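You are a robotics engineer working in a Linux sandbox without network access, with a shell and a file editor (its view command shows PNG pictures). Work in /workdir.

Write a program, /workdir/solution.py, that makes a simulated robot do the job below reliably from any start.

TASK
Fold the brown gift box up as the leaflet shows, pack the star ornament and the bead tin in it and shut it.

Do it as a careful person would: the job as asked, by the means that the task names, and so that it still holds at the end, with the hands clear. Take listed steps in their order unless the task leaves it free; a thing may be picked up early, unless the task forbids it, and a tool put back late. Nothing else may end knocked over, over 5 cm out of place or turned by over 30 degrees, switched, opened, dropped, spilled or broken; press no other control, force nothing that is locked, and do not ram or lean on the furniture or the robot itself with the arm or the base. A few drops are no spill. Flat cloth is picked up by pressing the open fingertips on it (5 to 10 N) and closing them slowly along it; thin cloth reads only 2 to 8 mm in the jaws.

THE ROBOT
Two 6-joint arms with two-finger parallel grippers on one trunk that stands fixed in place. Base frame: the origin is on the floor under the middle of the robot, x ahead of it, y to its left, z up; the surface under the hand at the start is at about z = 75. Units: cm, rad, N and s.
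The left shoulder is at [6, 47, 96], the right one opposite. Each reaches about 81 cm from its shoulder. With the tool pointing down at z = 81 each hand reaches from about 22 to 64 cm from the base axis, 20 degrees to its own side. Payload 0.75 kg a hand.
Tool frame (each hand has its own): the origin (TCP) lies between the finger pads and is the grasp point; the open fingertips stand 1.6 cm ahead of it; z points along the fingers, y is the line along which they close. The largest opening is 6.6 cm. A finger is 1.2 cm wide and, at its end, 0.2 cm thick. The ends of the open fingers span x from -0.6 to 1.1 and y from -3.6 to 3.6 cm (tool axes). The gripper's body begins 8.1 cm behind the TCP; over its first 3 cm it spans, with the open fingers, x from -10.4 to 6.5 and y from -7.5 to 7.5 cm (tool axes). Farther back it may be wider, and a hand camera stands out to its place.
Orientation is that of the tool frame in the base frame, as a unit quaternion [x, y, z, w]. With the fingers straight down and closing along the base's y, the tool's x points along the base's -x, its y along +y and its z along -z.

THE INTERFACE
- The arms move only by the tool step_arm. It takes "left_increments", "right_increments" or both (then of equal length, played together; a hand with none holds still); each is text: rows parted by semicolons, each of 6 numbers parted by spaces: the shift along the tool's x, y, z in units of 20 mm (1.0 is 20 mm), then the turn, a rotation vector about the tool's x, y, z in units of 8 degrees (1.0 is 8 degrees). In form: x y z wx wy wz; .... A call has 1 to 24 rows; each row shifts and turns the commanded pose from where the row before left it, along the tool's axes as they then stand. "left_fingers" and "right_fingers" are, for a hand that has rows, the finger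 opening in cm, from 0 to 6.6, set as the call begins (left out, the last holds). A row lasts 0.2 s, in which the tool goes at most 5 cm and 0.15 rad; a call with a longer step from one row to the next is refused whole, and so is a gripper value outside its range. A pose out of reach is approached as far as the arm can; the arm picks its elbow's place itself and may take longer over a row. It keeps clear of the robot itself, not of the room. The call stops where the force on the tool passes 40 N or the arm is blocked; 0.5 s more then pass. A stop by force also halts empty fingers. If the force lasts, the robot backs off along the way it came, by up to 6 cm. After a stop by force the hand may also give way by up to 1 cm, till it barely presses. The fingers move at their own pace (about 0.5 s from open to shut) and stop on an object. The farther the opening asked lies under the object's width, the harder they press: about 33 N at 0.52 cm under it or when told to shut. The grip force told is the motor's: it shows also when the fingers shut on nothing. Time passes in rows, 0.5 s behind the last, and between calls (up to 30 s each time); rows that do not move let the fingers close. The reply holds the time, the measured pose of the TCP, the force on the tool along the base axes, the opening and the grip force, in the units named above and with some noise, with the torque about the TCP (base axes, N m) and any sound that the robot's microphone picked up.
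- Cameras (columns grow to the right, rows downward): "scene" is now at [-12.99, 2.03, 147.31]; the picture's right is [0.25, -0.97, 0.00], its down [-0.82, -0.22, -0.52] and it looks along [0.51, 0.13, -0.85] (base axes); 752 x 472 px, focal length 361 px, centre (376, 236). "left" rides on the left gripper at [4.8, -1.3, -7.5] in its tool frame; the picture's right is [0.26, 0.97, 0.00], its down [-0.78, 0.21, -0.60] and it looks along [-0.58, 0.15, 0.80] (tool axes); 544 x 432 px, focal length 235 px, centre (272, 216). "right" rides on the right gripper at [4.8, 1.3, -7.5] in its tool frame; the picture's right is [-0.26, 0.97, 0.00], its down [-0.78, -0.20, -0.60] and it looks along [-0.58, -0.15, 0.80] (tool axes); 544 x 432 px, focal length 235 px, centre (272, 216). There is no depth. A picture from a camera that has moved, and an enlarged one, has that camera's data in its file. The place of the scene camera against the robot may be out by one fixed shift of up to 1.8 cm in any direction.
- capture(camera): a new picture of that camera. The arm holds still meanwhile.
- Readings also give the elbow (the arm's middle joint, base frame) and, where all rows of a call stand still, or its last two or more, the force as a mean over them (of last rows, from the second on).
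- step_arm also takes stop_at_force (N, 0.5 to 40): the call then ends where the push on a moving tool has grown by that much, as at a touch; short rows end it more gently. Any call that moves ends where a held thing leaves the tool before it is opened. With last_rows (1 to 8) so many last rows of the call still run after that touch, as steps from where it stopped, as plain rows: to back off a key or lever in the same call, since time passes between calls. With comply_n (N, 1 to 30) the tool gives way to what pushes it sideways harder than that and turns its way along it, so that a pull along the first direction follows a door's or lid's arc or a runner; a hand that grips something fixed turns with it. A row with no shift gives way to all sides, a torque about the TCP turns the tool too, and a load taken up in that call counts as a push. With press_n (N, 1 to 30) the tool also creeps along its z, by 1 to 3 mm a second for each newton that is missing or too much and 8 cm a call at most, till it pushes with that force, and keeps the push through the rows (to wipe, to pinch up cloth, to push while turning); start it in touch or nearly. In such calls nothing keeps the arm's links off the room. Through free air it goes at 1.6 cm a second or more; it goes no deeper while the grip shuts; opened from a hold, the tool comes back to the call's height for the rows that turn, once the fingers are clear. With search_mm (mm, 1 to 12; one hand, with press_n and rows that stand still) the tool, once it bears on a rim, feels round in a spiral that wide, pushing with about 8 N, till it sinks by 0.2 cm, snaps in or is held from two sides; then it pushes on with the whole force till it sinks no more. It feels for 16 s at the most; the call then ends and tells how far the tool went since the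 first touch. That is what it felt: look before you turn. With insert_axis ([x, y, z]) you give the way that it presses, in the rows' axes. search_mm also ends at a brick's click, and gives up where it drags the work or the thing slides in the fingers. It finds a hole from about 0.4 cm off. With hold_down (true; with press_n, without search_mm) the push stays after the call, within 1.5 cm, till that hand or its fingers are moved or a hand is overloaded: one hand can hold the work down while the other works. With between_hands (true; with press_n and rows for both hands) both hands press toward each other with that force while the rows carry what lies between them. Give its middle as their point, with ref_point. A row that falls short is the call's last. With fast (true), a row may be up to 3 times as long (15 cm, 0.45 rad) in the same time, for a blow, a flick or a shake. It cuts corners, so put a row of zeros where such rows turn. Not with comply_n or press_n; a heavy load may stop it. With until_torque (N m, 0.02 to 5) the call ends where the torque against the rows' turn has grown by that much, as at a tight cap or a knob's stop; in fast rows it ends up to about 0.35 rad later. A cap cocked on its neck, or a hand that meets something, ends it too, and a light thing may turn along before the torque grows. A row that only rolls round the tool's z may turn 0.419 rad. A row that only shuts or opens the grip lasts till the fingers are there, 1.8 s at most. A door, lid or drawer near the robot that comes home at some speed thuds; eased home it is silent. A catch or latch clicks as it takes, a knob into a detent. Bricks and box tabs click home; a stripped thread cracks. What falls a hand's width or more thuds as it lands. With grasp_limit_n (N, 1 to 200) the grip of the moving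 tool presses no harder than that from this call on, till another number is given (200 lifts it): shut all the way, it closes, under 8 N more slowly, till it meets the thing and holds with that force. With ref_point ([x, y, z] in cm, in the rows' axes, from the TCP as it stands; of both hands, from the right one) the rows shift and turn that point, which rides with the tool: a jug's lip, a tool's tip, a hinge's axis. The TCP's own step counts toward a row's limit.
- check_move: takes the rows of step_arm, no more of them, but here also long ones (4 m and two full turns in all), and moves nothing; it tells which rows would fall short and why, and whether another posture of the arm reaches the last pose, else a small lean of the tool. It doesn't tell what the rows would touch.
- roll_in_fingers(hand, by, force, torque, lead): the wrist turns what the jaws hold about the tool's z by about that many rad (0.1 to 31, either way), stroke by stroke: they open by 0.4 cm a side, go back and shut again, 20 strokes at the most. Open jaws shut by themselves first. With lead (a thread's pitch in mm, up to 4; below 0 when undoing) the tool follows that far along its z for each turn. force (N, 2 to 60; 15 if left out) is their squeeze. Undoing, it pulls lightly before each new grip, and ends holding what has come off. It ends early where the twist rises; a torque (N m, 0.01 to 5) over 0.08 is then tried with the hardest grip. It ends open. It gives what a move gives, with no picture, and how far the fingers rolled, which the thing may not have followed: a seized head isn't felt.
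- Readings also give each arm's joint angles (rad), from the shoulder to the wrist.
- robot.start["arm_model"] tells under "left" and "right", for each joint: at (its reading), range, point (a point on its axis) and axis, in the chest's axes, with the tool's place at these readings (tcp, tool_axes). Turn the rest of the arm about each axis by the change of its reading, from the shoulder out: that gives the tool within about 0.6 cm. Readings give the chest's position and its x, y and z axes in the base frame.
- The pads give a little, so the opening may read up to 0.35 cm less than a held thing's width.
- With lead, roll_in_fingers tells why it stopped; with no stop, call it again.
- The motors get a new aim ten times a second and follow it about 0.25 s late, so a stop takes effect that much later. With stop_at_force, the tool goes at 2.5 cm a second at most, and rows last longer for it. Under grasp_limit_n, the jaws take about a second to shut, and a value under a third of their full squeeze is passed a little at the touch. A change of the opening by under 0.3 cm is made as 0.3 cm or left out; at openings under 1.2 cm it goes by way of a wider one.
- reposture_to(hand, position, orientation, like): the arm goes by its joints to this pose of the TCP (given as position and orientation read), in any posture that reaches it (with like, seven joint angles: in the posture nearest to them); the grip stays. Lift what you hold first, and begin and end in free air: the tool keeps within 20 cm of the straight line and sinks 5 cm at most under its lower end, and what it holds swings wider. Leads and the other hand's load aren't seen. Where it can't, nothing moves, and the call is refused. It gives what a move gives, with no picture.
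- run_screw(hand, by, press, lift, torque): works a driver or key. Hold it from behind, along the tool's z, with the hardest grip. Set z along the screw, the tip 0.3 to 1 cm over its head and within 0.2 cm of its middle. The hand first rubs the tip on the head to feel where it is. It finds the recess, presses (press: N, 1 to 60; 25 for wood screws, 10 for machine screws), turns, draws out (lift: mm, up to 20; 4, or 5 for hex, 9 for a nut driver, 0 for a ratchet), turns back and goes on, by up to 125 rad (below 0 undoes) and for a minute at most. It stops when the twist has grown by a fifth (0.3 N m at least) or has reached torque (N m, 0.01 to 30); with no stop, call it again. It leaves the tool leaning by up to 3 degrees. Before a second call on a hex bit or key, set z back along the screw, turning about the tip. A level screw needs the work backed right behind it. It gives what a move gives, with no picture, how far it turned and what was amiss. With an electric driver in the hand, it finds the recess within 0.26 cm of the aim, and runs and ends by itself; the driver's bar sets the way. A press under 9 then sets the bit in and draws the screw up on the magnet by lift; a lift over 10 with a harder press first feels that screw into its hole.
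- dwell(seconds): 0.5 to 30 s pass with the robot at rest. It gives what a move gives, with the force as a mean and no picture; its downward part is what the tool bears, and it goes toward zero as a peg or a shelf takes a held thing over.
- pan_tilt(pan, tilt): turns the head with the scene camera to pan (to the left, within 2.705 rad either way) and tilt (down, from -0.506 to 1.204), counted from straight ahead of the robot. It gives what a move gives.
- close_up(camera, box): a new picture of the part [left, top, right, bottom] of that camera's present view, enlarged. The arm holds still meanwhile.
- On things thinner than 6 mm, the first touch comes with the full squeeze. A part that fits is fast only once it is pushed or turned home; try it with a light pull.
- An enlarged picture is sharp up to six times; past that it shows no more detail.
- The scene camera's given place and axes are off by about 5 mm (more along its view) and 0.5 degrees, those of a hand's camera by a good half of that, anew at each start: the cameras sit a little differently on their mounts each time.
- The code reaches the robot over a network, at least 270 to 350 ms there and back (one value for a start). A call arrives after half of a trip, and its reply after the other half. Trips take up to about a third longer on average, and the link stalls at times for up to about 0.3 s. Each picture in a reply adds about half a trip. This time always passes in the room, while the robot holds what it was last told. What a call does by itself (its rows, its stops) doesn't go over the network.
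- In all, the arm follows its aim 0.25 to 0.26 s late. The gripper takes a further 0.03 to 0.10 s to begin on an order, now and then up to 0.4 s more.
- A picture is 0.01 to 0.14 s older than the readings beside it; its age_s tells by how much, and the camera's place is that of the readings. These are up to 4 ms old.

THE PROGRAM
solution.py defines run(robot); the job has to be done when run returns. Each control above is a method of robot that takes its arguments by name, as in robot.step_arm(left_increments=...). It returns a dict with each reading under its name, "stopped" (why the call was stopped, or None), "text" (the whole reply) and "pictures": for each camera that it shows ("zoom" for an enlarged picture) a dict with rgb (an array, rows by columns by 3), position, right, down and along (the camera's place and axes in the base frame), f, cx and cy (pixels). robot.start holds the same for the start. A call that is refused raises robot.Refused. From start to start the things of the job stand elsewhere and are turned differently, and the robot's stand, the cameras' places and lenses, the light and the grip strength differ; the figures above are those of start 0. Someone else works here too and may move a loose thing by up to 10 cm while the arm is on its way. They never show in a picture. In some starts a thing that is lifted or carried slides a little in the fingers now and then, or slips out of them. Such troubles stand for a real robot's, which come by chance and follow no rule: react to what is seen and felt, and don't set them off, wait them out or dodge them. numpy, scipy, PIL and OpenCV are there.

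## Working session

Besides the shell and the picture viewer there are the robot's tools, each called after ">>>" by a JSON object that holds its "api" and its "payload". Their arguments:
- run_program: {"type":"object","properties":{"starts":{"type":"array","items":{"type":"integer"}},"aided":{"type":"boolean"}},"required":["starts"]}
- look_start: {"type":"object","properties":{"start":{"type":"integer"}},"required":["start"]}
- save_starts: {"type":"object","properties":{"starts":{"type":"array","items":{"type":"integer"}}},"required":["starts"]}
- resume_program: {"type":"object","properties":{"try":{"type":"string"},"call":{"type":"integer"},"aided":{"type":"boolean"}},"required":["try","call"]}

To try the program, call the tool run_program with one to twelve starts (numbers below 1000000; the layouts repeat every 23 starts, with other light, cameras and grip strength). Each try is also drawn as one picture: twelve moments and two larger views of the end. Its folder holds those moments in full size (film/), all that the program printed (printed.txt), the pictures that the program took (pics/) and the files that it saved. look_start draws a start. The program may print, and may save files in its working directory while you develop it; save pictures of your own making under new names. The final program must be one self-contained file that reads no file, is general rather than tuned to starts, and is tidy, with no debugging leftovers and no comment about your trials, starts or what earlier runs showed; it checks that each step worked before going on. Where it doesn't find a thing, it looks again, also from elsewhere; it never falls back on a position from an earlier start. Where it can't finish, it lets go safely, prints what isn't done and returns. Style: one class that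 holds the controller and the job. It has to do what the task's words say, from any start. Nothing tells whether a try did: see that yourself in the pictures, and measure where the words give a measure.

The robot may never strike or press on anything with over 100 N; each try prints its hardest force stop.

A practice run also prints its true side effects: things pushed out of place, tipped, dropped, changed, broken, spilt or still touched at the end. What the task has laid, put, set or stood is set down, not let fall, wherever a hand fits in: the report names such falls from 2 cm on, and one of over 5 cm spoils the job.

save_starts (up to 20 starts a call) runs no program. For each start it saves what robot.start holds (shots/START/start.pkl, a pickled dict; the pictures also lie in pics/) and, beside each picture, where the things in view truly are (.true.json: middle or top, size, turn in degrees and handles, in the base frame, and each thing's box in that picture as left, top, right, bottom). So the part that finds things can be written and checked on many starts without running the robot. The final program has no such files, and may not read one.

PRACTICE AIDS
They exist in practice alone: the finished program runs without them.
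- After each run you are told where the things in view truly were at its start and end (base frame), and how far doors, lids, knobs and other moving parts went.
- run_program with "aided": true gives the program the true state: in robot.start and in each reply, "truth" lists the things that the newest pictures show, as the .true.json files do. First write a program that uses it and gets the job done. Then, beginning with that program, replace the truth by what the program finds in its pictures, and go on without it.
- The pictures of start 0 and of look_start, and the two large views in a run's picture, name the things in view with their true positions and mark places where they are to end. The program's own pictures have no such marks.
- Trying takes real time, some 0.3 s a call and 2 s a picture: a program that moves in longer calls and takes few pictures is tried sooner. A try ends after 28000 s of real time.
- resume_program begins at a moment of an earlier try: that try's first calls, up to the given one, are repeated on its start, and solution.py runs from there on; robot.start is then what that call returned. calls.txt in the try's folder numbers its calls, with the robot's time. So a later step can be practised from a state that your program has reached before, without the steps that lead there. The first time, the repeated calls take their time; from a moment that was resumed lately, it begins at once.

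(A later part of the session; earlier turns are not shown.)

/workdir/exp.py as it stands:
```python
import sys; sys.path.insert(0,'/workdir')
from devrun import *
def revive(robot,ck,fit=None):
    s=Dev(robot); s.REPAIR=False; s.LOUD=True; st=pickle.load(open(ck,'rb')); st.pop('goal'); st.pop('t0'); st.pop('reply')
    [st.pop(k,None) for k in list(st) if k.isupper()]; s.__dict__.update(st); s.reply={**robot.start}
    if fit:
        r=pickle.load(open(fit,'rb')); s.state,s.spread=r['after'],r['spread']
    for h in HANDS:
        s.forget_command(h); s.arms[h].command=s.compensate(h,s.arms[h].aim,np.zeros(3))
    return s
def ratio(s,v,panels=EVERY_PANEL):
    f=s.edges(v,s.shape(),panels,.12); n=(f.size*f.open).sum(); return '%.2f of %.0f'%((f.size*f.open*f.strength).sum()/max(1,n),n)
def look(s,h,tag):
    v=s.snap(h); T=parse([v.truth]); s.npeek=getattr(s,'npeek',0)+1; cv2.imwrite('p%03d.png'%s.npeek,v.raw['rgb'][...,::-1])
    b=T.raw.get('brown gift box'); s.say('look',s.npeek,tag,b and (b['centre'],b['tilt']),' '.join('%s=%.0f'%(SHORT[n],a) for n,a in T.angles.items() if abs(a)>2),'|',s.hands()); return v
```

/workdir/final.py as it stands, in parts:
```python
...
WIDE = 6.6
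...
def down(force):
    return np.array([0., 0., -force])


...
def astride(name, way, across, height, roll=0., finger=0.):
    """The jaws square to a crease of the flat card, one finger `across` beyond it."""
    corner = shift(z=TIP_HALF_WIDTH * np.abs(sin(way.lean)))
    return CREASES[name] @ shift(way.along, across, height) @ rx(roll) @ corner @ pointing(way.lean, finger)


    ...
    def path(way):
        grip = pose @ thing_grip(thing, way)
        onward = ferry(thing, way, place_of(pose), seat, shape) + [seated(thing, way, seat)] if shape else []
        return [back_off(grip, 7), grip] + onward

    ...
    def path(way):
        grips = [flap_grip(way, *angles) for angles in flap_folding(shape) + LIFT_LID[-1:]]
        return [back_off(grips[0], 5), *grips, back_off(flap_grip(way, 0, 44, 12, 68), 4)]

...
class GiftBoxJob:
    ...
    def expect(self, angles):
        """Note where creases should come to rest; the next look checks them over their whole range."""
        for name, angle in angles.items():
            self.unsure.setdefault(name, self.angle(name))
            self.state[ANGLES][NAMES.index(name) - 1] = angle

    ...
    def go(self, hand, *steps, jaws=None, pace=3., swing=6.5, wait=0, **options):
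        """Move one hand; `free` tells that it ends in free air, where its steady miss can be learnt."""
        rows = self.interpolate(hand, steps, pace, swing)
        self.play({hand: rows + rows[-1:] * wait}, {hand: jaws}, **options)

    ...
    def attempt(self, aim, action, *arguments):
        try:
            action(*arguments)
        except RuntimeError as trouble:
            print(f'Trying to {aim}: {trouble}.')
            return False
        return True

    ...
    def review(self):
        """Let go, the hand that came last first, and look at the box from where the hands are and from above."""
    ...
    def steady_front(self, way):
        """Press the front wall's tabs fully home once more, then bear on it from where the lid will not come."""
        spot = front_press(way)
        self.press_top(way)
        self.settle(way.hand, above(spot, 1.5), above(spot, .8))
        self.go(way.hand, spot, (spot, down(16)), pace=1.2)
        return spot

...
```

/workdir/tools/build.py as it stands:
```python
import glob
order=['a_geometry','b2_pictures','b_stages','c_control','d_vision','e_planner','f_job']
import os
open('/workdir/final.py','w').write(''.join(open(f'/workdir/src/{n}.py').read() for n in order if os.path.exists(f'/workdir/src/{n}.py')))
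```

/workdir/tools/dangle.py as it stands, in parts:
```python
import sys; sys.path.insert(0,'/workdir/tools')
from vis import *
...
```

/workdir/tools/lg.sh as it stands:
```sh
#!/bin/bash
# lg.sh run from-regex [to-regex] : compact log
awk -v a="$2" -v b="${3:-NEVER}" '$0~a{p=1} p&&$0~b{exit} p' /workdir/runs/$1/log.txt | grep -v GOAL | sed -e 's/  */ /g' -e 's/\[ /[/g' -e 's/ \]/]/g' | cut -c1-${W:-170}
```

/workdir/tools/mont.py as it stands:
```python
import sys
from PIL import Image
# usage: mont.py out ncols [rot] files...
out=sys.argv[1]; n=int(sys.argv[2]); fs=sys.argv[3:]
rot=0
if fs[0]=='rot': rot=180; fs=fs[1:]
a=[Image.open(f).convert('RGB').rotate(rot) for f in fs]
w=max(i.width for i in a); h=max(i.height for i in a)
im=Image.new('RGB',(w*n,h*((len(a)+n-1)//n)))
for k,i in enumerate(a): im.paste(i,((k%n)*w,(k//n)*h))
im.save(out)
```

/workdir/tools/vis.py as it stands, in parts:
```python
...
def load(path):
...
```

```bash
cd /workdir; W=210 tools/lg.sh 090_start131 "GOAL" | grep -v " move " | head -60; ls runs/090_start131
```

```text
[787 1821s] bear left 0.0 0.0 135.0 180.0
[790 1859s] fit 87 ls 1s true [43. 2.1 -1.] perr [0.1 0.1 0.4] | Rb=87(+7)
[802 1884s] fit 88 ls 1s true [43. 2.2 -1.] perr [0.1 0. 0.4] | Rb=87(+7)
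[809 1896s] haul left [43.1 2.2 -0.6] -> [40.5 -2.5 7.5]
[813 1904s] fit 89 sl 0s true [40.4 -1.9 7.] perr [0.1 0. -0.] | Rb=87(+7)
[813 1904s] BEGIN flap [40.5 -1.9 7.] cost 1.9 ['right 0 24 0', 'left 4 0 0']
[816 1910s] fit 90 ls 0s true [40.4 -1.9 7.] perr [0.1 0. -0.] | Rb=87(+6)
[825 1927s] fit 91 r 0s true [40.4 -1.4 7.] perr [0.1 -0.4 -0.1] | Rb=87(+6)
[842 1967s] fit 92 slr 7s true [40.2 -1.5 7.] perr [0.1 0.1 -0.1] | back=37(-1) lid=20(+1) flap=65(-0) Rb=87(+4)
[842 1967s] BEGIN shut [40.3 -1.4 6.9] cost 0.3 ['right 0 0', 'left 0 0 0 -60 0', 'left 0 0']
[842 1967s] bear left 0.0 0.0 0.0 -60.0 0.0
[845 1979s] fit 93 ls 1s true [40.2 -1.5 7.] perr [0.1 0.1 -0.1] | Rb=87(+4)
[859 2006s] fit 94 r 0s true [40.2 -1.5 7.] perr [0.1 0. 0.2] | Rb=87(+4)
[878 2039s] TROUBLE shut the lid the box has come away with the finger @ ['shut', 'lift_off']
[885 2051s] fit 95 s 2s true [40.5 2.1 7.] perr [0.1 0.1 0.1] | lid=34(+1)
[889 2061s] fit 96 ls 0s true [40.5 2.1 7.] perr [0.1 0.1 0.1] | Rb=87(+4)
[896 2073s] haul left [40.6 2.2 7.1] -> [42.5 -4. 15.]
[901 2082s] fit 97 sl 0s true [42.6 -3.7 14.] perr [0.1 -0.1 0.6] | Rf=90(+4) Rb=87(+3)
[901 2082s] BEGIN flap [42.7 -3.8 14.6] cost 3.1 ['right 2 16 0', 'left 0 10 0']
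[904 2089s] fit 98 ls 0s true [42.6 -3.7 14.] perr [0. 0.1 0.6] | Rf=90(+4)
[913 2106s] fit 99 r 0s true [42.3 -3. 14.] perr [0.3 -0.5 0.6] | Rf=90(+4)
[933 2149s] fit 100 slr 7s true [42.3 -3.2 14.] perr [0. 0.1 0.4] | back=37(-0) lid=23(+1) flap=63(-0) Rf=90(+4)
[933 2149s] BEGIN shut [42.3 -3.1 14.4] cost 1.5 ['right -10 180', 'left 0 0 0 -60 0', 'left 0 0']
[933 2149s] bear left 0.0 0.0 0.0 -60.0 0.0
[936 2162s] fit 101 ls 0s true [42.3 -3.2 14.] perr [0. 0.1 0.4] | Rf=90(+3)
[951 2191s] fit 102 r 0s true [42.3 -3.2 14.] perr [0.1 0.2 0.5] | Rf=90(+3)
[970 2218s] fit 103 ls 0s true [42.3 -3.1 14.] perr [0.1 0.1 0.4] | front=89(+3) lid=67(-0) Rb=90(-3) Lb=90(-4)
[990 2260s] fit 104 slr 8s true [42. -2.5 14.] perr [0.1 0.1 0.4] | back=88(-0) lid=92(-2) flap=88(+3) Rs=90(+3) Lb=89(-5)
calls.txt
ck786.pkl
ck842.pkl
ck885.pkl
ck933.pkl
film
film.png
fit086.pkl
fit087.pkl
fit088.pkl
fit089.pkl
fit090.pkl
fit091.pkl
fit092.pkl
fit093.pkl
fit094.pkl
fit095.pkl
fit096.pkl
fit097.pkl
fit098.pkl
fit099.pkl
fit100.pkl
fit101.pkl
fit102.pkl
fit103.pkl
fit104.pkl
log.txt
p001.png
p002.png
pics
printed.txt
solution.py
```

```bash
cd /workdir; W=230 tools/lg.sh 090_start131 "fit 93" "fit 95" ; ls runs/090_start131/pics | tr '\n' ' '
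```

```text
[845 1979s] fit 93 ls 1s true [40.2 -1.5 7.] perr [0.1 0.1 -0.1] | Rb=87(+4)
[847 1983s] move l op 0.00/18 r0.1 tip [0.14 7.86 6.05] miss [0.1 0.5 -0.3] F [-3 4 1]
[848 1984s] move l op 0.00/18 r-0.2 tip [-0.2 7.37 6.02] miss [-0.2 0. -0.4] F [4 -5 -1]
[849 1986s] move l op 0.00/19 r-0.1 tip [-0.3 7.64 6.05] miss [-0.3 0.3 -0.4] F [0 -2 -1]
[850 1988s] move l op 0.00/18 r0.4 tip [-0.25 7.65 5.38] miss [-0.2 0.3 -0.2] F [0 -3 37]
[852 1992s] move l op 0.00/18 r0.0 tip [-0.35 7.77 6.04] miss [-0.4 0.4 -1.1] F [0 0 -2]
[854 1997s] move l op 0.00/17 r-49.4 tip [-0.31 7.95 6.09] miss [-0.3 0.3 -0.3] F [3 -2 -3]
[855 1998s] move l op 0.00/18 r-50.1 tip [-0.03 7.51 6.2] miss [-0. -0.1 -0.1] F [-3 3 2]
[856 1999s] move l op 0.00/18 r-50.0 tip [-0.17 7.7 6.26] miss [-0.2 0.1 -0.1] F [2 -2 -3]
[857 2001s] move l op 0.00/18 r-49.9 tip [-0.26 7.69 5.48] miss [-0.3 0.1 -0.1] F [0 -1 17]
[859 2006s] fit 94 r 0s true [40.2 -1.5 7.] perr [0.1 0. 0.2] | Rb=87(+4)
[861 2009s] move l op 0.00/19 r-50.0 tip [-0.18 7.71 5.46] miss [-0.3 0.1 -0.1] F [2 -1 17] r op 5.38/0 r64.1 tip [-0.02 -20.47 9.86] miss [-0. -0.1 -0.1] F [-4 0 1]
[862 2010s] move l op 0.00/19 r-50.0 tip [-0.18 7.71 5.46] miss [-0.3 0.1 -0.1] F [-1 -1 17] r op 5.38/0 r64.1 tip [0.04 -20.44 9.91] miss [0. -0.1 -0.1] F [2 1 -1]
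[863 2011s] move l op 0.00/19 r-50.0 tip [-0.18 7.71 5.46] miss [-0.3 0.1 -0.1] F [1 -1 18] r op 5.38/0 r64.2 tip [-0.02 -19.9 10.2] miss [-0. -0.2 -0.2] F [-1 -1 -2]
[864 2014s] move l op 0.00/18 r-50.0 tip [-0.18 7.71 5.46] miss [-0.3 0.1 -0.1] F [0 0 18] r op 5.38/0 r66.8 tip [-0.08 -14.11 10.16] miss [-0.1 -0. -0.2] F [-4 -2 3]
[865 2016s] move l op 0.00/19 r-50.0 tip [-0.18 7.71 5.46] miss [-0.3 0.1 -0.1] F [0 -1 18] r op 5.38/0 r66.3 tip [-0.01 -11.52 6.98] miss [-0. 0.1 -0.] F [-3 0 2]
[866 2018s] move l op 0.00/18 r-50.0 tip [-0.18 7.71 5.46] miss [-0.3 0.1 -0.1] F [1 0 18] r op 5.38/0 r65.9 tip [-0.16 -9.61 6.42] miss [-0.2 0.2 -0.1] F [-3 -2 2]
[867 2019s] move l op 0.00/19 r-50.0 tip [-0.18 7.71 5.46] miss [-0.3 0.1 -0.1] F [0 -1 17] r op 5.38/0 r65.7 tip [-0.2 -8.05 6.17] miss [-0.2 0.2 -0.3] F [-3 -2 1]
[868 2020s] move l op 0.00/19 r-50.0 tip [-0.18 7.71 5.46] miss [-0.3 0.1 -0.1] F [1 -1 18] r op 5.42/0 r66.5 tip [-0.42 -7.29 5.58] miss [-0.4 0.1 -0.6] F [-3 -3 3]
[869 2022s] move l op 0.00/19 r-50.0 tip [-0.18 7.71 5.46] miss [-0.3 0.1 -0.1] F [1 -1 16] r op 5.40/0 r59.4 tip [-0.43 -6.97 5.17] miss [-0.4 0.1 -0.7] F [0 -2 -1]
[870 2023s] move l op 0.00/19 r-50.0 tip [-0.18 7.71 5.46] miss [-0.3 0.1 -0.1] F [0 -1 18] r op 5.42/0 r54.5 tip [-0.44 -6.88 4.91] miss [-0.4 -0. -0.6] F [-2 -1 -1]
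[871 2024s] move l op 0.00/19 r-50.0 tip [-0.17 7.72 5.46] miss [-0.2 0.1 -0.1] F [1 -1 17] r op 5.42/0 r49.6 tip [-0.37 -6.76 4.59] miss [-0.4 -0.1 -0.5] F [-2 -3 2]
[872 2025s] move l op 0.00/19 r-50.0 tip [-0.17 7.72 5.46] miss [-0.2 0.1 -0.1] F [0 0 17] r op 5.43/1 r49.4 tip [-0.33 -6.76 4.59] miss [-0.3 -0.1 -0.5] F [-3 -2 3]
[875 2031s] move r op 5.40/0 r49.2 tip [-0.06 -6.96 4.54] miss [-0.1 -0.3 -0.6] F [0 0 0]
[876 2034s] move r op 5.42/0 r49.2 tip [-0.07 -6.97 4.53] miss [-0.1 -0.3 -0.6] F [1 -1 2]
[878 2039s] move r op 5.38/0 r64.3 tip [-0.24 -20.35 9.89] miss [-0.2 -0.2 -0.2] F [3 1 -2]
[878 2039s] TROUBLE shut the lid the box has come away with the finger @ ['shut', 'lift_off']
1007_right.json 1007_right.png 1021_left.json 1021_left.png 1022_right.json 1022_right.png 1027_zoom.json 1027_zoom.png 1029_left.json 1029_left.png 1030_zoom.json 1030_zoom.png 1046_right.json 1046_right.png 1062_left.json 1062_left.png 1064_left.json 1064_left.png 1065_zoom.json 1065_zoom.png 1080_left.json 1080_left.png 1081_right.json 1081_right.png 1085_zoom.json 1085_zoom.png 866_left.json 866_left.png 867_left.json 867_left.png 870_left.json 870_left.png 871_left.json 871_left.png 874_left.json 874_left.png 875_right.json 875_right.png 878_zoom.json 878_zoom.png 879_zoom.json 879_zoom.png 880_scene.json 880_scene.png 882_left.json 882_left.png 883_zoom.json 883_zoom.png 894_left.json 894_left.png 895_zoom.json 895_zoom.png 904_left.json 904_left.png 906_zoom.json 906_zoom.png 908_left.json 908_left.png 909_zoom.json 909_zoom.png 918_right.json 918_right.png 931_left.json 931_left.png 932_right.json 932_right.png 936_zoom.json 936_zoom.png 938_left.json 938_left.png 939_zoom.json 939_zoom.png 953_right.json 953_right.png 968_left.json 968_left.png 971_left.json 971_left.png 974_left.json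 974_left.png 975_right.json 975_right.png 978_zoom.json 978_zoom.png 979_zoom.json 979_zoom.png 980_scene.json 980_scene.png 982_left.json 982_left.png 983_zoom.json 983_zoom.png 992_left.json 992_left.png 995_zoom.json 995_zoom.png 997_left.json 997_left.png 998_zoom.json 998_zoom.png 
```

```bash
cd /workdir/runs/090_start131/pics; python ../../../tools/mont.py /workdir/m.png 2 867_left.png 968_left.png 971_left.png 1062_left.png; ls 968*; python - <<'E'
import json; print(json.load(open('968_left.json')).keys())
E
```

```text
968_left.json
968_left.png
dict_keys(['position', 'right', 'down', 'along', 'f', 'cx', 'cy', 'age_s'])
```

View /workdir/m.png

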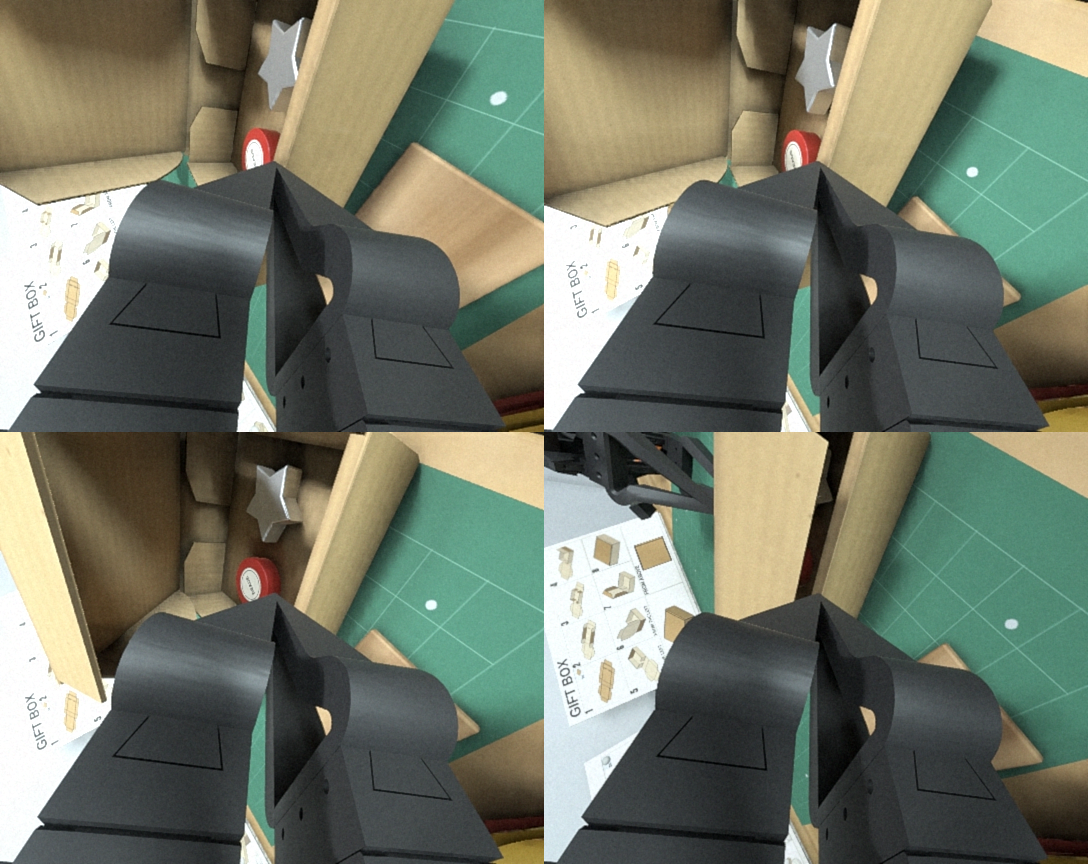

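```bash
cd /workdir; python - <<'E'
import sys; sys.path.insert(0,'/workdir/tools'); from ed import *
sub(F,"self.go(way.hand, spot, (spot, down(16)), pace=1.2)","self.go(way.hand, spot, (spot, down(12.5)), pace=1.2)")
E
python tools/build.py; cat > solution.py <<'E'
import sys; sys.path.insert(0,'/workdir')
from exp import *
def run(robot):
    s=revive(robot,'/workdir/runs/083_start111/ck30.pkl','/workdir/runs/083_start111/fit006.pkl')
    h='left'; s.arms[h].bias[:]=0; s.arms[h].flip=180; s.engaged=[h]; way=Record(hand=h,along=6,lean=7.5,flip=180); name='right side'
    def pivot(height,roll,opening,across=-.5): return astride(name,way,across,height,roll,-opening/2)
    s.unsure={}; s.expect({name:30})
    s.attempt('x',s.lift_off,h,(pivot(4.5,0,6.3),),pivot(.12,3,WIDE),WIDE); look(s,h,'after')
    s.review()
E
```

```text
(no output)
```

>>> {"api": "resume_program", "payload": {"try": "083_start111", "call": 42, "aided": true}}

```text
start 111: the program ran to its end; ended at 141 s after 9 calls; force stops 0; side effects: none; picture: runs/091_start111/film.png
truly, at the start (base frame, cm): brown gift box middle [45.6, 3.5, 75.1], turned -168.0 degrees; star ornament middle [39.9, 29.6, 76.4], turned -85.0 degrees; brown gift box inside top [45.6, 3.3, 75.3], turned -168.0 degrees; bead tin middle [49.1, 28.8, 76.4], turned -95.0 degrees; brown gift box right side middle [35.6, 1.3, 75.1], turned to -0.0 degrees (shut 90.0, open 0.0); brown gift box right back ear middle [37.9, -9.1, 75.1], turned to 0.0 degrees (shut 90.0, open 0.0); brown gift box right front ear middle [33.3, 11.8, 75.1], turned to -0.0 degrees (shut 90.0, open 0.0); brown gift box back wall middle [47.9, -7.0, 75.1], turned to -0.0 degrees (shut 90.0, open 0.0); brown gift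 box front wall middle [43.3, 14.0, 75.1], turned to -0.0 degrees (shut 90.0, open 0.0); ornament board middle [44.6, 29.2, 75.3], turned -95.0 degrees; brown gift box inner wall middle [42.1, 19.6, 75.1], turned to 0.0 degrees (shut 90.0, open 0.0); brown gift box right lid wing middle [41.2, -19.2, 75.1], turned to 0.0 degrees (shut 90.0, open 0.0); brown gift box wall top middle [42.7, 16.8, 75.1], turned to -0.0 degrees (shut 90.0, open 0.0); folded yellow t-shirt middle [40.0, 46.5, 78.1], turned -89.0 degrees; brown gift box left side middle [55.6, 5.7, 75.1], turned to -0.0 degrees (shut 90.0, open 0.0); brown gift box lid middle [50.1, -17.0, 75.1], turned to 0.0 degrees (shut 90.0, open 0.0)
truly, at the end (base frame, cm): brown gift box middle [45.9, 4.2, 75.1], turned -168.0 degrees; star ornament middle [39.9, 29.6, 76.4], turned -85.0 degrees; brown gift box inside top [45.9, 4.0, 75.3], turned -168.0 degrees; bead tin middle [49.1, 28.8, 76.4], turned -95.0 degrees; folded yellow t-shirt middle [40.0, 46.5, 78.1], turned -89.0 degrees; paint dabber middle [39.0, -34.5, 78.9], turned 90.0 degrees; folded red t-shirt middle [41.0, 46.9, 76.0], turned -91.0 degrees; orange beaker middle [49.0, -36.0, 77.3], turned 90.0 degrees; ornament board middle [44.6, 29.2, 75.3], turned -95.0 degrees; brown gift box inner wall middle [42.5, 20.3, 75.2], turned to 0.0 degrees (shut 90.0, open 0.0); brown gift box right lid wing middle [41.3, -18.5, 75.2], turned to 0.8 degrees (shut 90.0, open 0.0); brown gift box right front ear middle [33.9, 12.7, 76.2], turned to 1.3 degrees (shut 90.0, open 0.0); brown gift box wall top middle [43.1, 17.5, 75.2], turned to 0.0 degrees (shut 90.0, open 0.0); brown gift box lid flap middle [52.2, -25.8, 75.2], turned to -0.0 degrees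 (shut 90.0, open 0.0); brown gift box front wall middle [43.7, 14.7, 75.2], turned to 0.1 degrees (shut 90.0, open 0.0)
truly, parts that move: brown gift box right side turns from 90 (shut) to 0 (open) degrees: -0 at the start, -0 to 24.1 on the way, 24.1 at the end; brown gift box right back ear turns from 90 (shut) to 0 (open) degrees: 0 at the start, 0 to 0 on the way, -0 at the end; brown gift box right front ear turns from 90 (shut) to 0 (open) degrees: -0 at the start, -0 to 1.3 on the way, 1.3 at the end; brown gift box back wall turns from 90 (shut) to 0 (open) degrees: -0 at the start, -3.3 to 0.1 on the way, 0.1 at the end; brown gift box front wall turns from 90 (shut) to 0 (open) degrees: -0 at the start, -0 to 0.5 on the way, 0.1 at the end; brown gift box inner wall turns from 90 (shut) to 0 (open) degrees: 0 at the start, 0 to 0 on the way, 0 at the end; brown gift box right lid wing turns from 90 (shut) to 0 (open) degrees: 0 at the start, 0 to 0.8 on the way, 0.8 at the end; brown gift box wall top turns from 90 (shut) to 0 (open) degrees: -0 at the start, -0 to 0.1 on the way, 0 at the end
Trying to x: the box has come away with the finger.
[36 135s] look 1 after ([45.9, 4.2, 75.1], 0) Rs=24 | 
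[39 141s] fit 6 sl 1s true [45.9  4.2 12. ] perr [ 0.2 -0.2 -0.3]  | Rs=24(-2)
```

```bash
cd /workdir; cp final.py solution.py; cp final.py old/final_092.py
```

```text
(no output)
```

>>> {"api": "run_program", "payload": {"starts": [230,231,232,233,234,235,236,237,238,239,240,241]}}

```text
start 230: the program ran to its end; ended at 1471 s after 659 calls; force stops 0; side effects: none; picture: runs/092_start230/film.png
truly, at the start (base frame, cm): brown gift box middle [42.7, -3.7, 75.1], turned 168.0 degrees; star ornament middle [35.1, 19.8, 76.4], turned -58.0 degrees; brown gift box inside top [42.7, -3.9, 75.3], turned 168.0 degrees; bead tin middle [43.7, 23.2, 76.4], turned -68.0 degrees; brown gift box right back ear middle [30.6, -12.1, 75.1], turned to 0.0 degrees (shut 90.0, open 0.0); brown gift box right side middle [32.7, -1.6, 75.1], turned to -0.0 degrees (shut 90.0, open 0.0); brown gift box back wall middle [40.5, -14.2, 75.1], turned to -0.0 degrees (shut 90.0, open 0.0); folded yellow t-shirt middle [40.0, 41.5, 78.1], turned -89.0 degrees; brown gift box right lid wing middle [29.4, -22.6, 75.1], turned to 0.0 degrees (shut 90.0, open 0.0); brown gift box lid middle [38.4, -24.2, 75.1], turned to 0.0 degrees (shut 90.0, open 0.0); folded red t-shirt middle [41.0, 41.9, 76.0], turned -91.0 degrees; brown gift box right front ear middle [35.0, 8.9, 75.1], turned to -0.0 degrees (shut 90.0, open 0.0); brown gift box left back ear middle [50.5, -16.3, 75.1], turned to 0.0 degrees (shut 90.0, open 0.0); brown gift box left side middle [52.7, -5.8, 75.1], turned to -0.0 degrees (shut 90.0, open 0.0); brown gift box front wall middle [44.9, 6.8, 75.1], turned to -0.0 degrees (shut 90.0, open 0.0); ornament board middle [39.5, 21.5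, 75.3], turned -68.0 degrees
truly, at the end (base frame, cm): brown gift box middle [37.1, 2.5, 75.1], turned -165.0 degrees; brown gift box inside top [37.1, 2.3, 75.3], turned -165.0 degrees; folded yellow t-shirt middle [40.0, 41.5, 78.1], turned -89.0 degrees; paint dabber middle [39.0, -39.5, 78.9], turned 90.0 degrees; folded red t-shirt middle [41.0, 41.9, 76.0], turned -91.0 degrees; orange beaker middle [49.0, -41.0, 77.3], turned 90.0 degrees; ornament board middle [39.5, 21.6, 75.3], turned -68.0 degrees; brown gift box wall top middle [35.1, 10.1, 80.2], turned to 92.0 degrees (shut 90.0, open 0.0); brown gift box front wall middle [35.0, 10.4, 77.7], turned to 89.4 degrees (shut 90.0, open 0.0); brown gift box right front ear middle [30.6, 8.9, 77.7], turned to 89.6 degrees (shut 90.0, open 0.0); brown gift box inner wall middle [35.2, 9.7, 77.7], turned to 87.2 degrees (shut 90.0, open 0.0); brown gift box lid flap middle [35.3, 9.3, 78.1], turned to 86.9 degrees (shut 90.0, open 0.0)
truly, parts that move: brown gift box right back ear turns from 90 (shut) to 0 (open) degrees: 0 at the start, -2.2 to 147.8 on the way, 89.5 at the end; brown gift box right side turns from 90 (shut) to 0 (open) degrees: -0 at the start, -0 to 136.1 on the way, 90.5 at the end; brown gift box back wall turns from 90 (shut) to 0 (open) degrees: -0 at the start, -1.8 to 90.5 on the way, 87.5 at the end; brown gift box right lid wing turns from 90 (shut) to 0 (open) degrees: 0 at the start, 0 to 151.7 on the way, 88.7 at the end; brown gift box lid turns from 90 (shut) to 0 (open) degrees: 0 at the start, -0.8 to 92.9 on the way, 92.8 at the end; brown gift box right front ear turns from 90 (shut) to 0 (open) degrees: -0 at the start, -2.1 to 148.6 on the way, 89.6 at the end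; brown gift box left back ear turns from 90 (shut) to 0 (open) degrees: 0 at the start, -6.1 to 147.8 on the way, 89.5 at the end; brown gift box left side turns from 90 (shut) to 0 (open) degrees: -0 at the start, -0 to 138.8 on the way, 90.2 at the end
The box is folded, packed and shut.

start 231: the program ran to its end; ended at 2167 s after 976 calls; force stops 1, the hardest at 40 N; side effects: none; picture: runs/092_start231/film.png
truly, at the start (base frame, cm): brown gift box middle [50.9, -16.5, 75.1], turned -176.0 degrees; star ornament middle [41.8, 10.1, 76.4], turned -79.0 degrees; brown gift box inside top [50.9, -16.6, 75.3], turned -176.0 degrees; bead tin middle [51.1, 10.3, 76.4], turned -89.0 degrees; brown gift box right side middle [40.7, -17.1, 75.1], turned to -0.0 degrees (shut 90.0, open 0.0); brown gift box right front ear middle [40.0, -6.4, 75.1], turned to -0.0 degrees (shut 90.0, open 0.0); brown gift box right back ear middle [41.4, -27.8, 75.1], turned to 0.0 degrees (shut 90.0, open 0.0); brown gift box front wall middle [50.2, -5.7, 75.1], turned to -0.0 degrees (shut 90.0, open 0.0); brown gift box wall top middle [50.0, -2.9, 75.1], turned to -0.0 degrees (shut 90.0, open 0.0); ornament board middle [46.6, 10.2, 75.3], turned -89.0 degrees; brown gift box inner wall middle [49.8, 0.0, 75.1], turned to 0.0 degrees (shut 90.0, open 0.0); folded yellow t-shirt middle [45.0, 26.5, 78.1], turned -89.0 degrees; brown gift box back wall middle [51.6, -27.2, 75.1], turned to -0.0 degrees (shut 90.0, open 0.0); folded red t-shirt middle [46.0, 26.9, 76.0], turned -91.0 degrees; brown gift box right lid wing middle [43.2, -38.3, 75.1], turned to 0.0 degrees (shut 90.0, open 0.0); brown gift box left side middle [61.1, -15.8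, 75.1], turned to -0.0 degrees (shut 90.0, open 0.0)
truly, at the end (base frame, cm): brown gift box middle [40.6, -5.9, 75.1], turned -179.0 degrees; brown gift box inside top [40.6, -6.0, 75.3], turned -179.0 degrees; paint dabber middle [44.0, -54.5, 78.9], turned 90.0 degrees; folded yellow t-shirt middle [45.0, 26.5, 78.1], turned -89.0 degrees; folded red t-shirt middle [46.0, 26.9, 76.0], turned -91.0 degrees; brown gift box right back ear middle [35.9, -13.8, 77.7], turned to 89.4 degrees (shut 90.0, open 0.0); brown gift box back wall middle [40.7, -14.1, 77.7], turned to 87.6 degrees (shut 90.0, open 0.0); orange beaker middle [54.0, -56.0, 77.3], turned 90.0 degrees
truly, parts that move: brown gift box right side turns from 90 (shut) to 0 (open) degrees: -0 at the start, -0 to 139 on the way, 89.6 at the end; brown gift box right front ear turns from 90 (shut) to 0 (open) degrees: -0 at the start, -6.3 to 146.9 on the way, 89.6 at the end; brown gift box right back ear turns from 90 (shut) to 0 (open) degrees: 0 at the start, -6.4 to 147.6 on the way, 89.4 at the end; brown gift box front wall turns from 90 (shut) to 0 (open) degrees: -0 at the start, -0.4 to 90.6 on the way, 89.4 at the end; brown gift box wall top turns from 90 (shut) to 0 (open) degrees: -0 at the start, -0.1 to 94 on the way, 90.3 at the end; brown gift box inner wall turns from 90 (shut) to 0 (open) degrees: 0 at the start, -1.1 to 131.3 on the way, 88.9 at the end; brown gift box back wall turns from 90 (shut) to 0 (open) degrees: -0 at the start, -1.9 to 90.5 on the way, 87.6 at the end; brown gift box right lid wing turns from 90 (shut) to 0 (open) degrees: 0 at the start, 0 to 153 on the way, 90.9 at the end
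Trying to fold the front up and roll it in: the tabs have not clicked.
Trying to fold the front up and roll it in: the left jaws hold 4.4 cm.
Trying to fold the front up and roll it in: stopped in row 4 (left hand): the force on the tool passed its limit at 40 N (the readings are from after the stop); the commanded pose is now the measured one.
The box is folded, packed and shut.

start 232: the program ran to its end; ended at 2390 s after 1096 calls; force stops 0; side effects: none; picture: runs/092_start232/film.png
truly, at the start (base frame, cm): brown gift box middle [44.9, -12.9, 75.1], turned -170.0 degrees; star ornament middle [35.8, 12.6, 76.4], turned -78.0 degrees; brown gift box inside top [45.0, -13.1, 75.3], turned -170.0 degrees; bead tin middle [45.1, 12.9, 76.4], turned -88.0 degrees; brown gift box right back ear middle [36.6, -25.1, 75.1], turned to 0.0 degrees (shut 90.0, open 0.0); brown gift box right side middle [34.8, -14.6, 75.1], turned to -0.0 degrees (shut 90.0, open 0.0); ornament board middle [40.6, 12.8, 75.3], turned -88.0 degrees; brown gift box back wall middle [46.7, -23.5, 75.1], turned to -0.0 degrees (shut 90.0, open 0.0); folded yellow t-shirt middle [40.0, 31.5, 78.1], turned -89.0 degrees; brown gift box right lid wing middle [39.4, -35.4, 75.1], turned to 0.0 degrees (shut 90.0, open 0.0); brown gift box inner wall middle [42.2, 3.4, 75.1], turned to 0.0 degrees (shut 90.0, open 0.0); brown gift box lid middle [48.4, -33.5, 75.1], turned to 0.0 degrees (shut 90.0, open 0.0); brown gift box wall top middle [42.7, 0.5, 75.1], turned to -0.0 degrees (shut 90.0, open 0.0); folded red t-shirt middle [41.0, 32.0, 76.0], turned -91.0 degrees; brown gift box right front ear middle [33.1, -4.0, 75.1], turned to -0.0 degrees (shut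 90.0, open 0.0); brown gift box front wall middle [43.1, -2.3, 75.1], turned to -0.0 degrees (shut 90.0, open 0.0)
truly, at the end (base frame, cm): brown gift box middle [35.4, -2.0, 75.1], turned -171.0 degrees; star ornament middle [31.6, -3.2, 76.1], turned -21.0 degrees; brown gift box inside top [35.4, -2.2, 75.3], turned -171.0 degrees; bead tin middle [39.0, -1.8, 76.1], turned -109.0 degrees; paint dabber middle [39.0, -49.5, 78.9], turned 90.0 degrees; folded yellow t-shirt middle [40.0, 31.5, 78.1], turned -89.0 degrees; brown gift box lid flap middle [37.2, -13.2, 95.2], turned to 67.8 degrees (shut 90.0, open 0.0); folded red t-shirt middle [41.0, 32.0, 76.0], turned -91.0 degrees; brown gift box right lid wing middle [30.0, -13.5, 87.1], turned to 90.8 degrees (shut 90.0, open 0.0); brown gift box lid middle [37.4, -14.2, 86.6], turned to 35.2 degrees (shut 90.0, open 0.0); orange beaker middle [49.0, -51.0, 77.3], turned 90.0 degrees; brown gift box left lid wing middle [44.2, -11.1, 87.1], turned to 87.6 degrees (shut 90.0, open 0.0); brown gift box right back ear middle [31.9, -10.6, 77.7], turned to 87.5 degrees (shut 90.0, open 0.0); brown gift box back wall middle [36.9, -11.7, 77.1], turned to 48.5 degrees (shut 90.0, open 0.0); ornament board middle [40.6, 12.8, 75.3], turned -88.0 degrees; brown gift box wall top middle [34.1, 5.8, 80.2], turned to 92.5 degrees (shut 90.0, open 0.0)
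truly, parts that move: brown gift box right back ear turns from 90 (shut) to 0 (open) degrees: 0 at the start, -3.4 to 147.4 on the way, 87.5 at the end; brown gift box right side turns from 90 (shut) to 0 (open) degrees: -0 at the start, -0 to 137 on the way, 90.3 at the end; brown gift box back wall turns from 90 (shut) to 0 (open) degrees: -0 at the start, -1.8 to 90.5 on the way, 48.5 at the end; brown gift box right lid wing turns from 90 (shut) to 0 (open) degrees: 0 at the start, 0 to 152.7 on the way, 90.8 at the end; brown gift box inner wall turns from 90 (shut) to 0 (open) degrees: 0 at the start, -0.9 to 110.2 on the way, 86.7 at the end; brown gift box lid turns from 90 (shut) to 0 (open) degrees: 0 at the start, -3.7 to 67.8 on the way, 35.2 at the end; brown gift box wall top turns from 90 (shut) to 0 (open) degrees: -0 at the start, -0.1 to 97.1 on the way, 92.5 at the end; brown gift box right front ear turns from 90 (shut) to 0 (open) degrees: -0 at the start, -3.3 to 143.5 on the way, 89.6 at the end
Trying to fold the front up and roll it in: the left jaws hold 0.0 cm.
Trying to fold the front up and roll it in: the tabs have not clicked.
Trying to shut the lid: the box has come away with the finger.
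Trying to shut the lid: the box has come away with the finger.
Trying to shut the lid: the box has come away with the finger.
Trying to shut the lid: the box has come away with the finger.
Not done: shut the lid

start 233: the program ran to its end; ended at 1632 s after 726 calls; force stops 0; side effects: none; picture: runs/092_start233/film.png
truly, at the start (base frame, cm): brown gift box middle [41.7, -22.1, 75.1], turned -147.0 degrees; star ornament middle [38.1, 6.4, 76.4], turned -69.0 degrees; brown gift box inside top [41.8, -22.3, 75.3], turned -147.0 degrees; bead tin middle [47.2, 8.3, 76.4], turned -79.0 degrees; brown gift box right side middle [33.2, -27.7, 75.1], turned to -0.0 degrees (shut 90.0, open 0.0); ornament board middle [42.8, 7.4, 75.3], turned -79.0 degrees; brown gift box right back ear middle [39.1, -36.6, 75.1], turned to 0.0 degrees (shut 90.0, open 0.0); brown gift box right front ear middle [27.3, -18.7, 75.1], turned to -0.0 degrees (shut 90.0, open 0.0); brown gift box back wall middle [47.6, -31.1, 75.1], turned to -0.0 degrees (shut 90.0, open 0.0); brown gift box front wall middle [35.9, -13.1, 75.1], turned to -0.0 degrees (shut 90.0, open 0.0); brown gift box wall top middle [34.3, -10.7, 75.1], turned to -0.0 degrees (shut 90.0, open 0.0); brown gift box left side middle [50.3, -16.5, 75.1], turned to -0.0 degrees (shut 90.0, open 0.0); brown gift box inner wall middle [32.7, -8.3, 75.1], turned to 0.0 degrees (shut 90.0, open 0.0); folded yellow t-shirt middle [40.0, 26.5, 78.1], turned -89.0 degrees; brown gift box left front ear middle [44.4, -7.5, 75.1], turned to -0.0 degrees (shut 90.0, open 0.0); brown gift box left back ear middle [56.1, -25.4, 75.1], turned to 0.0 degrees (shut 90.0, open 0.0)
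truly, at the end (base frame, cm): brown gift box middle [34.7, -10.0, 75.1], turned -178.0 degrees; brown gift box inside top [34.7, -10.1, 75.3], turned -178.0 degrees; paint dabber middle [39.0, -54.5, 78.9], turned 90.0 degrees; folded yellow t-shirt middle [40.0, 26.5, 78.1], turned -89.0 degrees; folded red t-shirt middle [41.0, 26.9, 76.0], turned -91.0 degrees; brown gift box right back ear middle [30.1, -18.0, 77.7], turned to 89.4 degrees (shut 90.0, open 0.0); brown gift box back wall middle [34.9, -18.2, 77.7], turned to 87.5 degrees (shut 90.0, open 0.0); orange beaker middle [49.0, -56.0, 77.3], turned 90.0 degrees; brown gift box lid middle [34.7, -10.7, 80.2], turned to 92.7 degrees (shut 90.0, open 0.0); brown gift box right lid wing middle [27.5, -10.6, 78.2], turned to 90.3 degrees (shut 90.0, open 0.0); brown gift box right side middle [27.0, -10.2, 77.7], turned to 89.5 degrees (shut 90.0, open 0.0); brown gift box left lid wing middle [41.9, -10.1, 78.2], turned to 88.6 degrees (shut 90.0, open 0.0); brown gift box left side middle [42.3, -9.7, 77.7], turned to 89.4 degrees (shut 90.0, open 0.0)
truly, parts that move: brown gift box right side turns from 90 (shut) to 0 (open) degrees: -0 at the start, -0 to 137.7 on the way, 89.5 at the end; brown gift box right back ear turns from 90 (shut) to 0 (open) degrees: 0 at the start, -4.3 to 149.1 on the way, 89.4 at the end; brown gift box right front ear turns from 90 (shut) to 0 (open) degrees: -0 at the start, -4.2 to 146.1 on the way, 89.6 at the end; brown gift box back wall turns from 90 (shut) to 0 (open) degrees: -0 at the start, -1.4 to 90.5 on the way, 87.5 at the end; brown gift box front wall turns from 90 (shut) to 0 (open) degrees: -0 at the start, -1 to 90.6 on the way, 89.4 at the end;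 brown gift box wall top turns from 90 (shut) to 0 (open) degrees: -0 at the start, -0 to 94.4 on the way, 91.4 at the end; brown gift box left side turns from 90 (shut) to 0 (open) degrees: -0 at the start, -0 to 136.9 on the way, 89.4 at the end; brown gift box inner wall turns from 90 (shut) to 0 (open) degrees: 0 at the start, 0 to 131.3 on the way, 87.8 at the end
The box is folded, packed and shut.

start 234: the program ran to its end; ended at 1478 s after 663 calls; force stops 1, the hardest at 40 N; side effects: none; picture: runs/092_start234/film.png
truly, at the start (base frame, cm): brown gift box middle [43.4, -6.1, 75.1], turned 166.0 degrees; star ornament middle [37.6, 19.4, 76.4], turned -81.0 degrees; brown gift box inside top [43.4, -6.3, 75.3], turned 166.0 degrees; bead tin middle [46.8, 19.3, 76.4], turned -91.0 degrees; brown gift box right back ear middle [30.9, -14.0, 75.1], turned to 0.0 degrees (shut 90.0, open 0.0); brown gift box right side middle [33.5, -3.7, 75.1], turned to -0.0 degrees (shut 90.0, open 0.0); brown gift box back wall middle [40.8, -16.5, 75.1], turned to -0.0 degrees (shut 90.0, open 0.0); brown gift box right lid wing middle [29.4, -24.5, 75.1], turned to 0.0 degrees (shut 90.0, open 0.0); brown gift box lid middle [38.4, -26.4, 75.1], turned to 0.0 degrees (shut 90.0, open 0.0); ornament board middle [42.3, 19.3, 75.3], turned -91.0 degrees; folded yellow t-shirt middle [40.0, 36.5, 78.1], turned -89.0 degrees; brown gift box left back ear middle [50.7, -19.0, 75.1], turned to 0.0 degrees (shut 90.0, open 0.0); brown gift box right front ear middle [36.1, 6.8, 75.1], turned to -0.0 degrees (shut 90.0, open 0.0); folded red t-shirt middle [41.0, 36.9, 76.0], turned -91.0 degrees; brown gift box left side middle [53.3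, -8.6, 75.1], turned to -0.0 degrees (shut 90.0, open 0.0); brown gift box front wall middle [46.0, 4.3, 75.1], turned to -0.0 degrees (shut 90.0, open 0.0)
truly, at the end (base frame, cm): brown gift box middle [37.7, -2.3, 75.1], turned -178.0 degrees; brown gift box inside top [37.7, -2.5, 75.3], turned -178.0 degrees; paint dabber middle [39.0, -44.5, 78.9], turned 90.0 degrees; folded yellow t-shirt middle [40.0, 36.5, 78.1], turned -89.0 degrees; folded red t-shirt middle [41.0, 36.9, 76.0], turned -91.0 degrees; orange beaker middle [49.0, -46.0, 77.3], turned 90.0 degrees; ornament board middle [42.3, 19.3, 75.3], turned -91.0 degrees; brown gift box right back ear middle [33.2, -10.3, 77.7], turned to 89.5 degrees (shut 90.0, open 0.0); brown gift box back wall middle [38.0, -10.6, 77.7], turned to 87.5 degrees (shut 90.0, open 0.0)
truly, parts that move: brown gift box right back ear turns from 90 (shut) to 0 (open) degrees: 0 at the start, -2.1 to 148.3 on the way, 89.5 at the end; brown gift box right side turns from 90 (shut) to 0 (open) degrees: -0 at the start, -0 to 136 on the way, 90.6 at the end; brown gift box back wall turns from 90 (shut) to 0 (open) degrees: -0 at the start, -1.7 to 90.5 on the way, 87.5 at the end; brown gift box right lid wing turns from 90 (shut) to 0 (open) degrees: 0 at the start, 0 to 153.4 on the way, 91.2 at the end; brown gift box lid turns from 90 (shut) to 0 (open) degrees: 0 at the start, -0.7 to 92.7 on the way, 92.6 at the end; brown gift box left back ear turns from 90 (shut) to 0 (open) degrees: 0 at the start, -0.5 to 148 on the way, 89.4 at the end; brown gift box right front ear turns from 90 (shut) to 0 (open) degrees: -0 at the start, -2.8 to 143.9 on the way, 89.6 at the end; brown gift box left side turns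 from 90 (shut) to 0 (open) degrees: -0 at the start, -0 to 133.4 on the way, 89.5 at the end
Trying to fold the left side up: stopped in row 2 (right hand): the force on the tool passed its limit at 40 N (the readings are from after the stop); the commanded pose is now the measured one.
The box is folded, packed and shut.

start 235: the program ran to its end; ended at 2138 s after 934 calls; force stops 2, the hardest at 42 N; side effects: none; picture: runs/092_start235/film.png
truly, at the start (base frame, cm): brown gift box middle [45.4, -0.1, 75.1], turned 172.0 degrees; star ornament middle [35.3, 29.1, 76.4], turned -75.0 degrees; brown gift box inside top [45.4, -0.2, 75.3], turned 172.0 degrees; bead tin middle [44.5, 30.0, 76.4], turned -85.0 degrees; brown gift box right side middle [35.3, 1.4, 75.1], turned to -0.0 degrees (shut 90.0, open 0.0); brown gift box right back ear middle [33.7, -9.1, 75.1], turned to 0.0 degrees (shut 90.0, open 0.0); brown gift box right front ear middle [36.9, 12.1, 75.1], turned to -0.0 degrees (shut 90.0, open 0.0); brown gift box back wall middle [43.8, -10.7, 75.1], turned to -0.0 degrees (shut 90.0, open 0.0); brown gift box front wall middle [47.0, 10.5, 75.1], turned to -0.0 degrees (shut 90.0, open 0.0); brown gift box wall top middle [47.4, 13.4, 75.1], turned to -0.0 degrees (shut 90.0, open 0.0); brown gift box right lid wing middle [33.2, -19.8, 75.1], turned to 0.0 degrees (shut 90.0, open 0.0); brown gift box left side middle [55.5, -1.6, 75.1], turned to -0.0 degrees (shut 90.0, open 0.0); brown gift box inner wall middle [47.8, 16.2, 75.1], turned to 0.0 degrees (shut 90.0, open 0.0); brown gift box lid middle [42.3, -20.8, 75.1], turned to 0.0 degrees (shut 90.0, open 0.0); brown gift box left back ear middle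 [53.9, -12.1, 75.1], turned to 0.0 degrees (shut 90.0, open 0.0); folded yellow t-shirt middle [40.0, 46.5, 78.1], turned -89.0 degrees
truly, at the end (base frame, cm): brown gift box middle [37.4, -6.3, 75.1], turned -151.0 degrees; star ornament middle [34.2, -9.2, 76.1], turned -21.0 degrees; brown gift box inside top [37.5, -6.5, 75.3], turned -151.0 degrees; bead tin middle [40.6, -5.7, 76.1], turned -16.0 degrees; folded yellow t-shirt middle [40.0, 46.5, 78.1], turned -89.0 degrees; folded red t-shirt middle [41.0, 46.9, 76.0], turned -91.0 degrees; paint dabber middle [39.0, -34.5, 78.9], turned 90.0 degrees; brown gift box right lid wing middle [39.8, -25.3, 82.9], turned to 89.0 degrees (shut 90.0, open 0.0); brown gift box lid flap middle [49.0, -26.9, 88.5], turned to 65.8 degrees (shut 90.0, open 0.0); ornament board middle [40.0, 29.6, 75.3], turned -85.0 degrees; orange beaker middle [49.0, -36.0, 77.3], turned 90.0 degrees; brown gift box lid middle [46.7, -22.7, 81.2], turned to 34.1 degrees (shut 90.0, open 0.0); brown gift box right back ear middle [37.2, -15.7, 77.7], turned to 86.2 degrees (shut 90.0, open 0.0); brown gift box right side middle [30.8, -10.1, 77.7], turned to 89.8 degrees (shut 90.0, open 0.0); brown gift box left lid wing middle [52.8, -18.0, 82.9], turned to 77.2 degrees (shut 90.0, open 0.0); brown gift box back wall middle [42.7, -15.6, 75.6], turned to 9.3 degrees (shut 90.0, open 0.0)
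truly, parts that move: brown gift box right side turns from 90 (shut) to 0 (open) degrees: -0 at the start, -0 to 137.9 on the way, 89.8 at the end; brown gift box right back ear turns from 90 (shut) to 0 (open) degrees: 0 at the start, -4.7 to 148.1 on the way, 86.2 at the end; brown gift box right front ear turns from 90 (shut) to 0 (open) degrees: -0 at the start, -4.6 to 148 on the way, 89.6 at the end; brown gift box back wall turns from 90 (shut) to 0 (open) degrees: -0 at the start, -1.5 to 90.5 on the way, 9.3 at the end; brown gift box front wall turns from 90 (shut) to 0 (open) degrees: -0 at the start, -1 to 90.6 on the way, 89.5 at the end; brown gift box wall top turns from 90 (shut) to 0 (open) degrees: -0 at the start, -0.1 to 94.9 on the way, 93.5 at the end; brown gift box right lid wing turns from 90 (shut) to 0 (open) degrees: 0 at the start, 0 to 151.6 on the way, 89 at the end; brown gift box left side turns from 90 (shut) to 0 (open) degrees: -0 at the start, -0 to 139.4 on the way, 91.4 at the end
Trying to shut the lid: the box has come away with the finger.
Trying to shut the lid: the right jaws hold 0.0 cm.
Trying to shut the lid: the left jaws hold 0.0 cm.
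Trying to shut the lid: stopped in row 3 (left hand): the force on the tool passed its limit at 42 N (the readings are from after the stop); the commanded pose is now the measured one.
Trying to shut the lid: the finger has slipped off the front wall.
Trying to shut the lid: the finger has slipped off the front wall.
Trying to shut the lid: stopped in row 3 (left hand): the force on the tool passed its limit at 42 N (the readings are from after the stop); the commanded pose is now the measured one.
Not done: shut the lid

start 236: the program ran to its end; ended at 2220 s after 979 calls; force stops 0; side effects: none; picture: runs/092_start236/film.png
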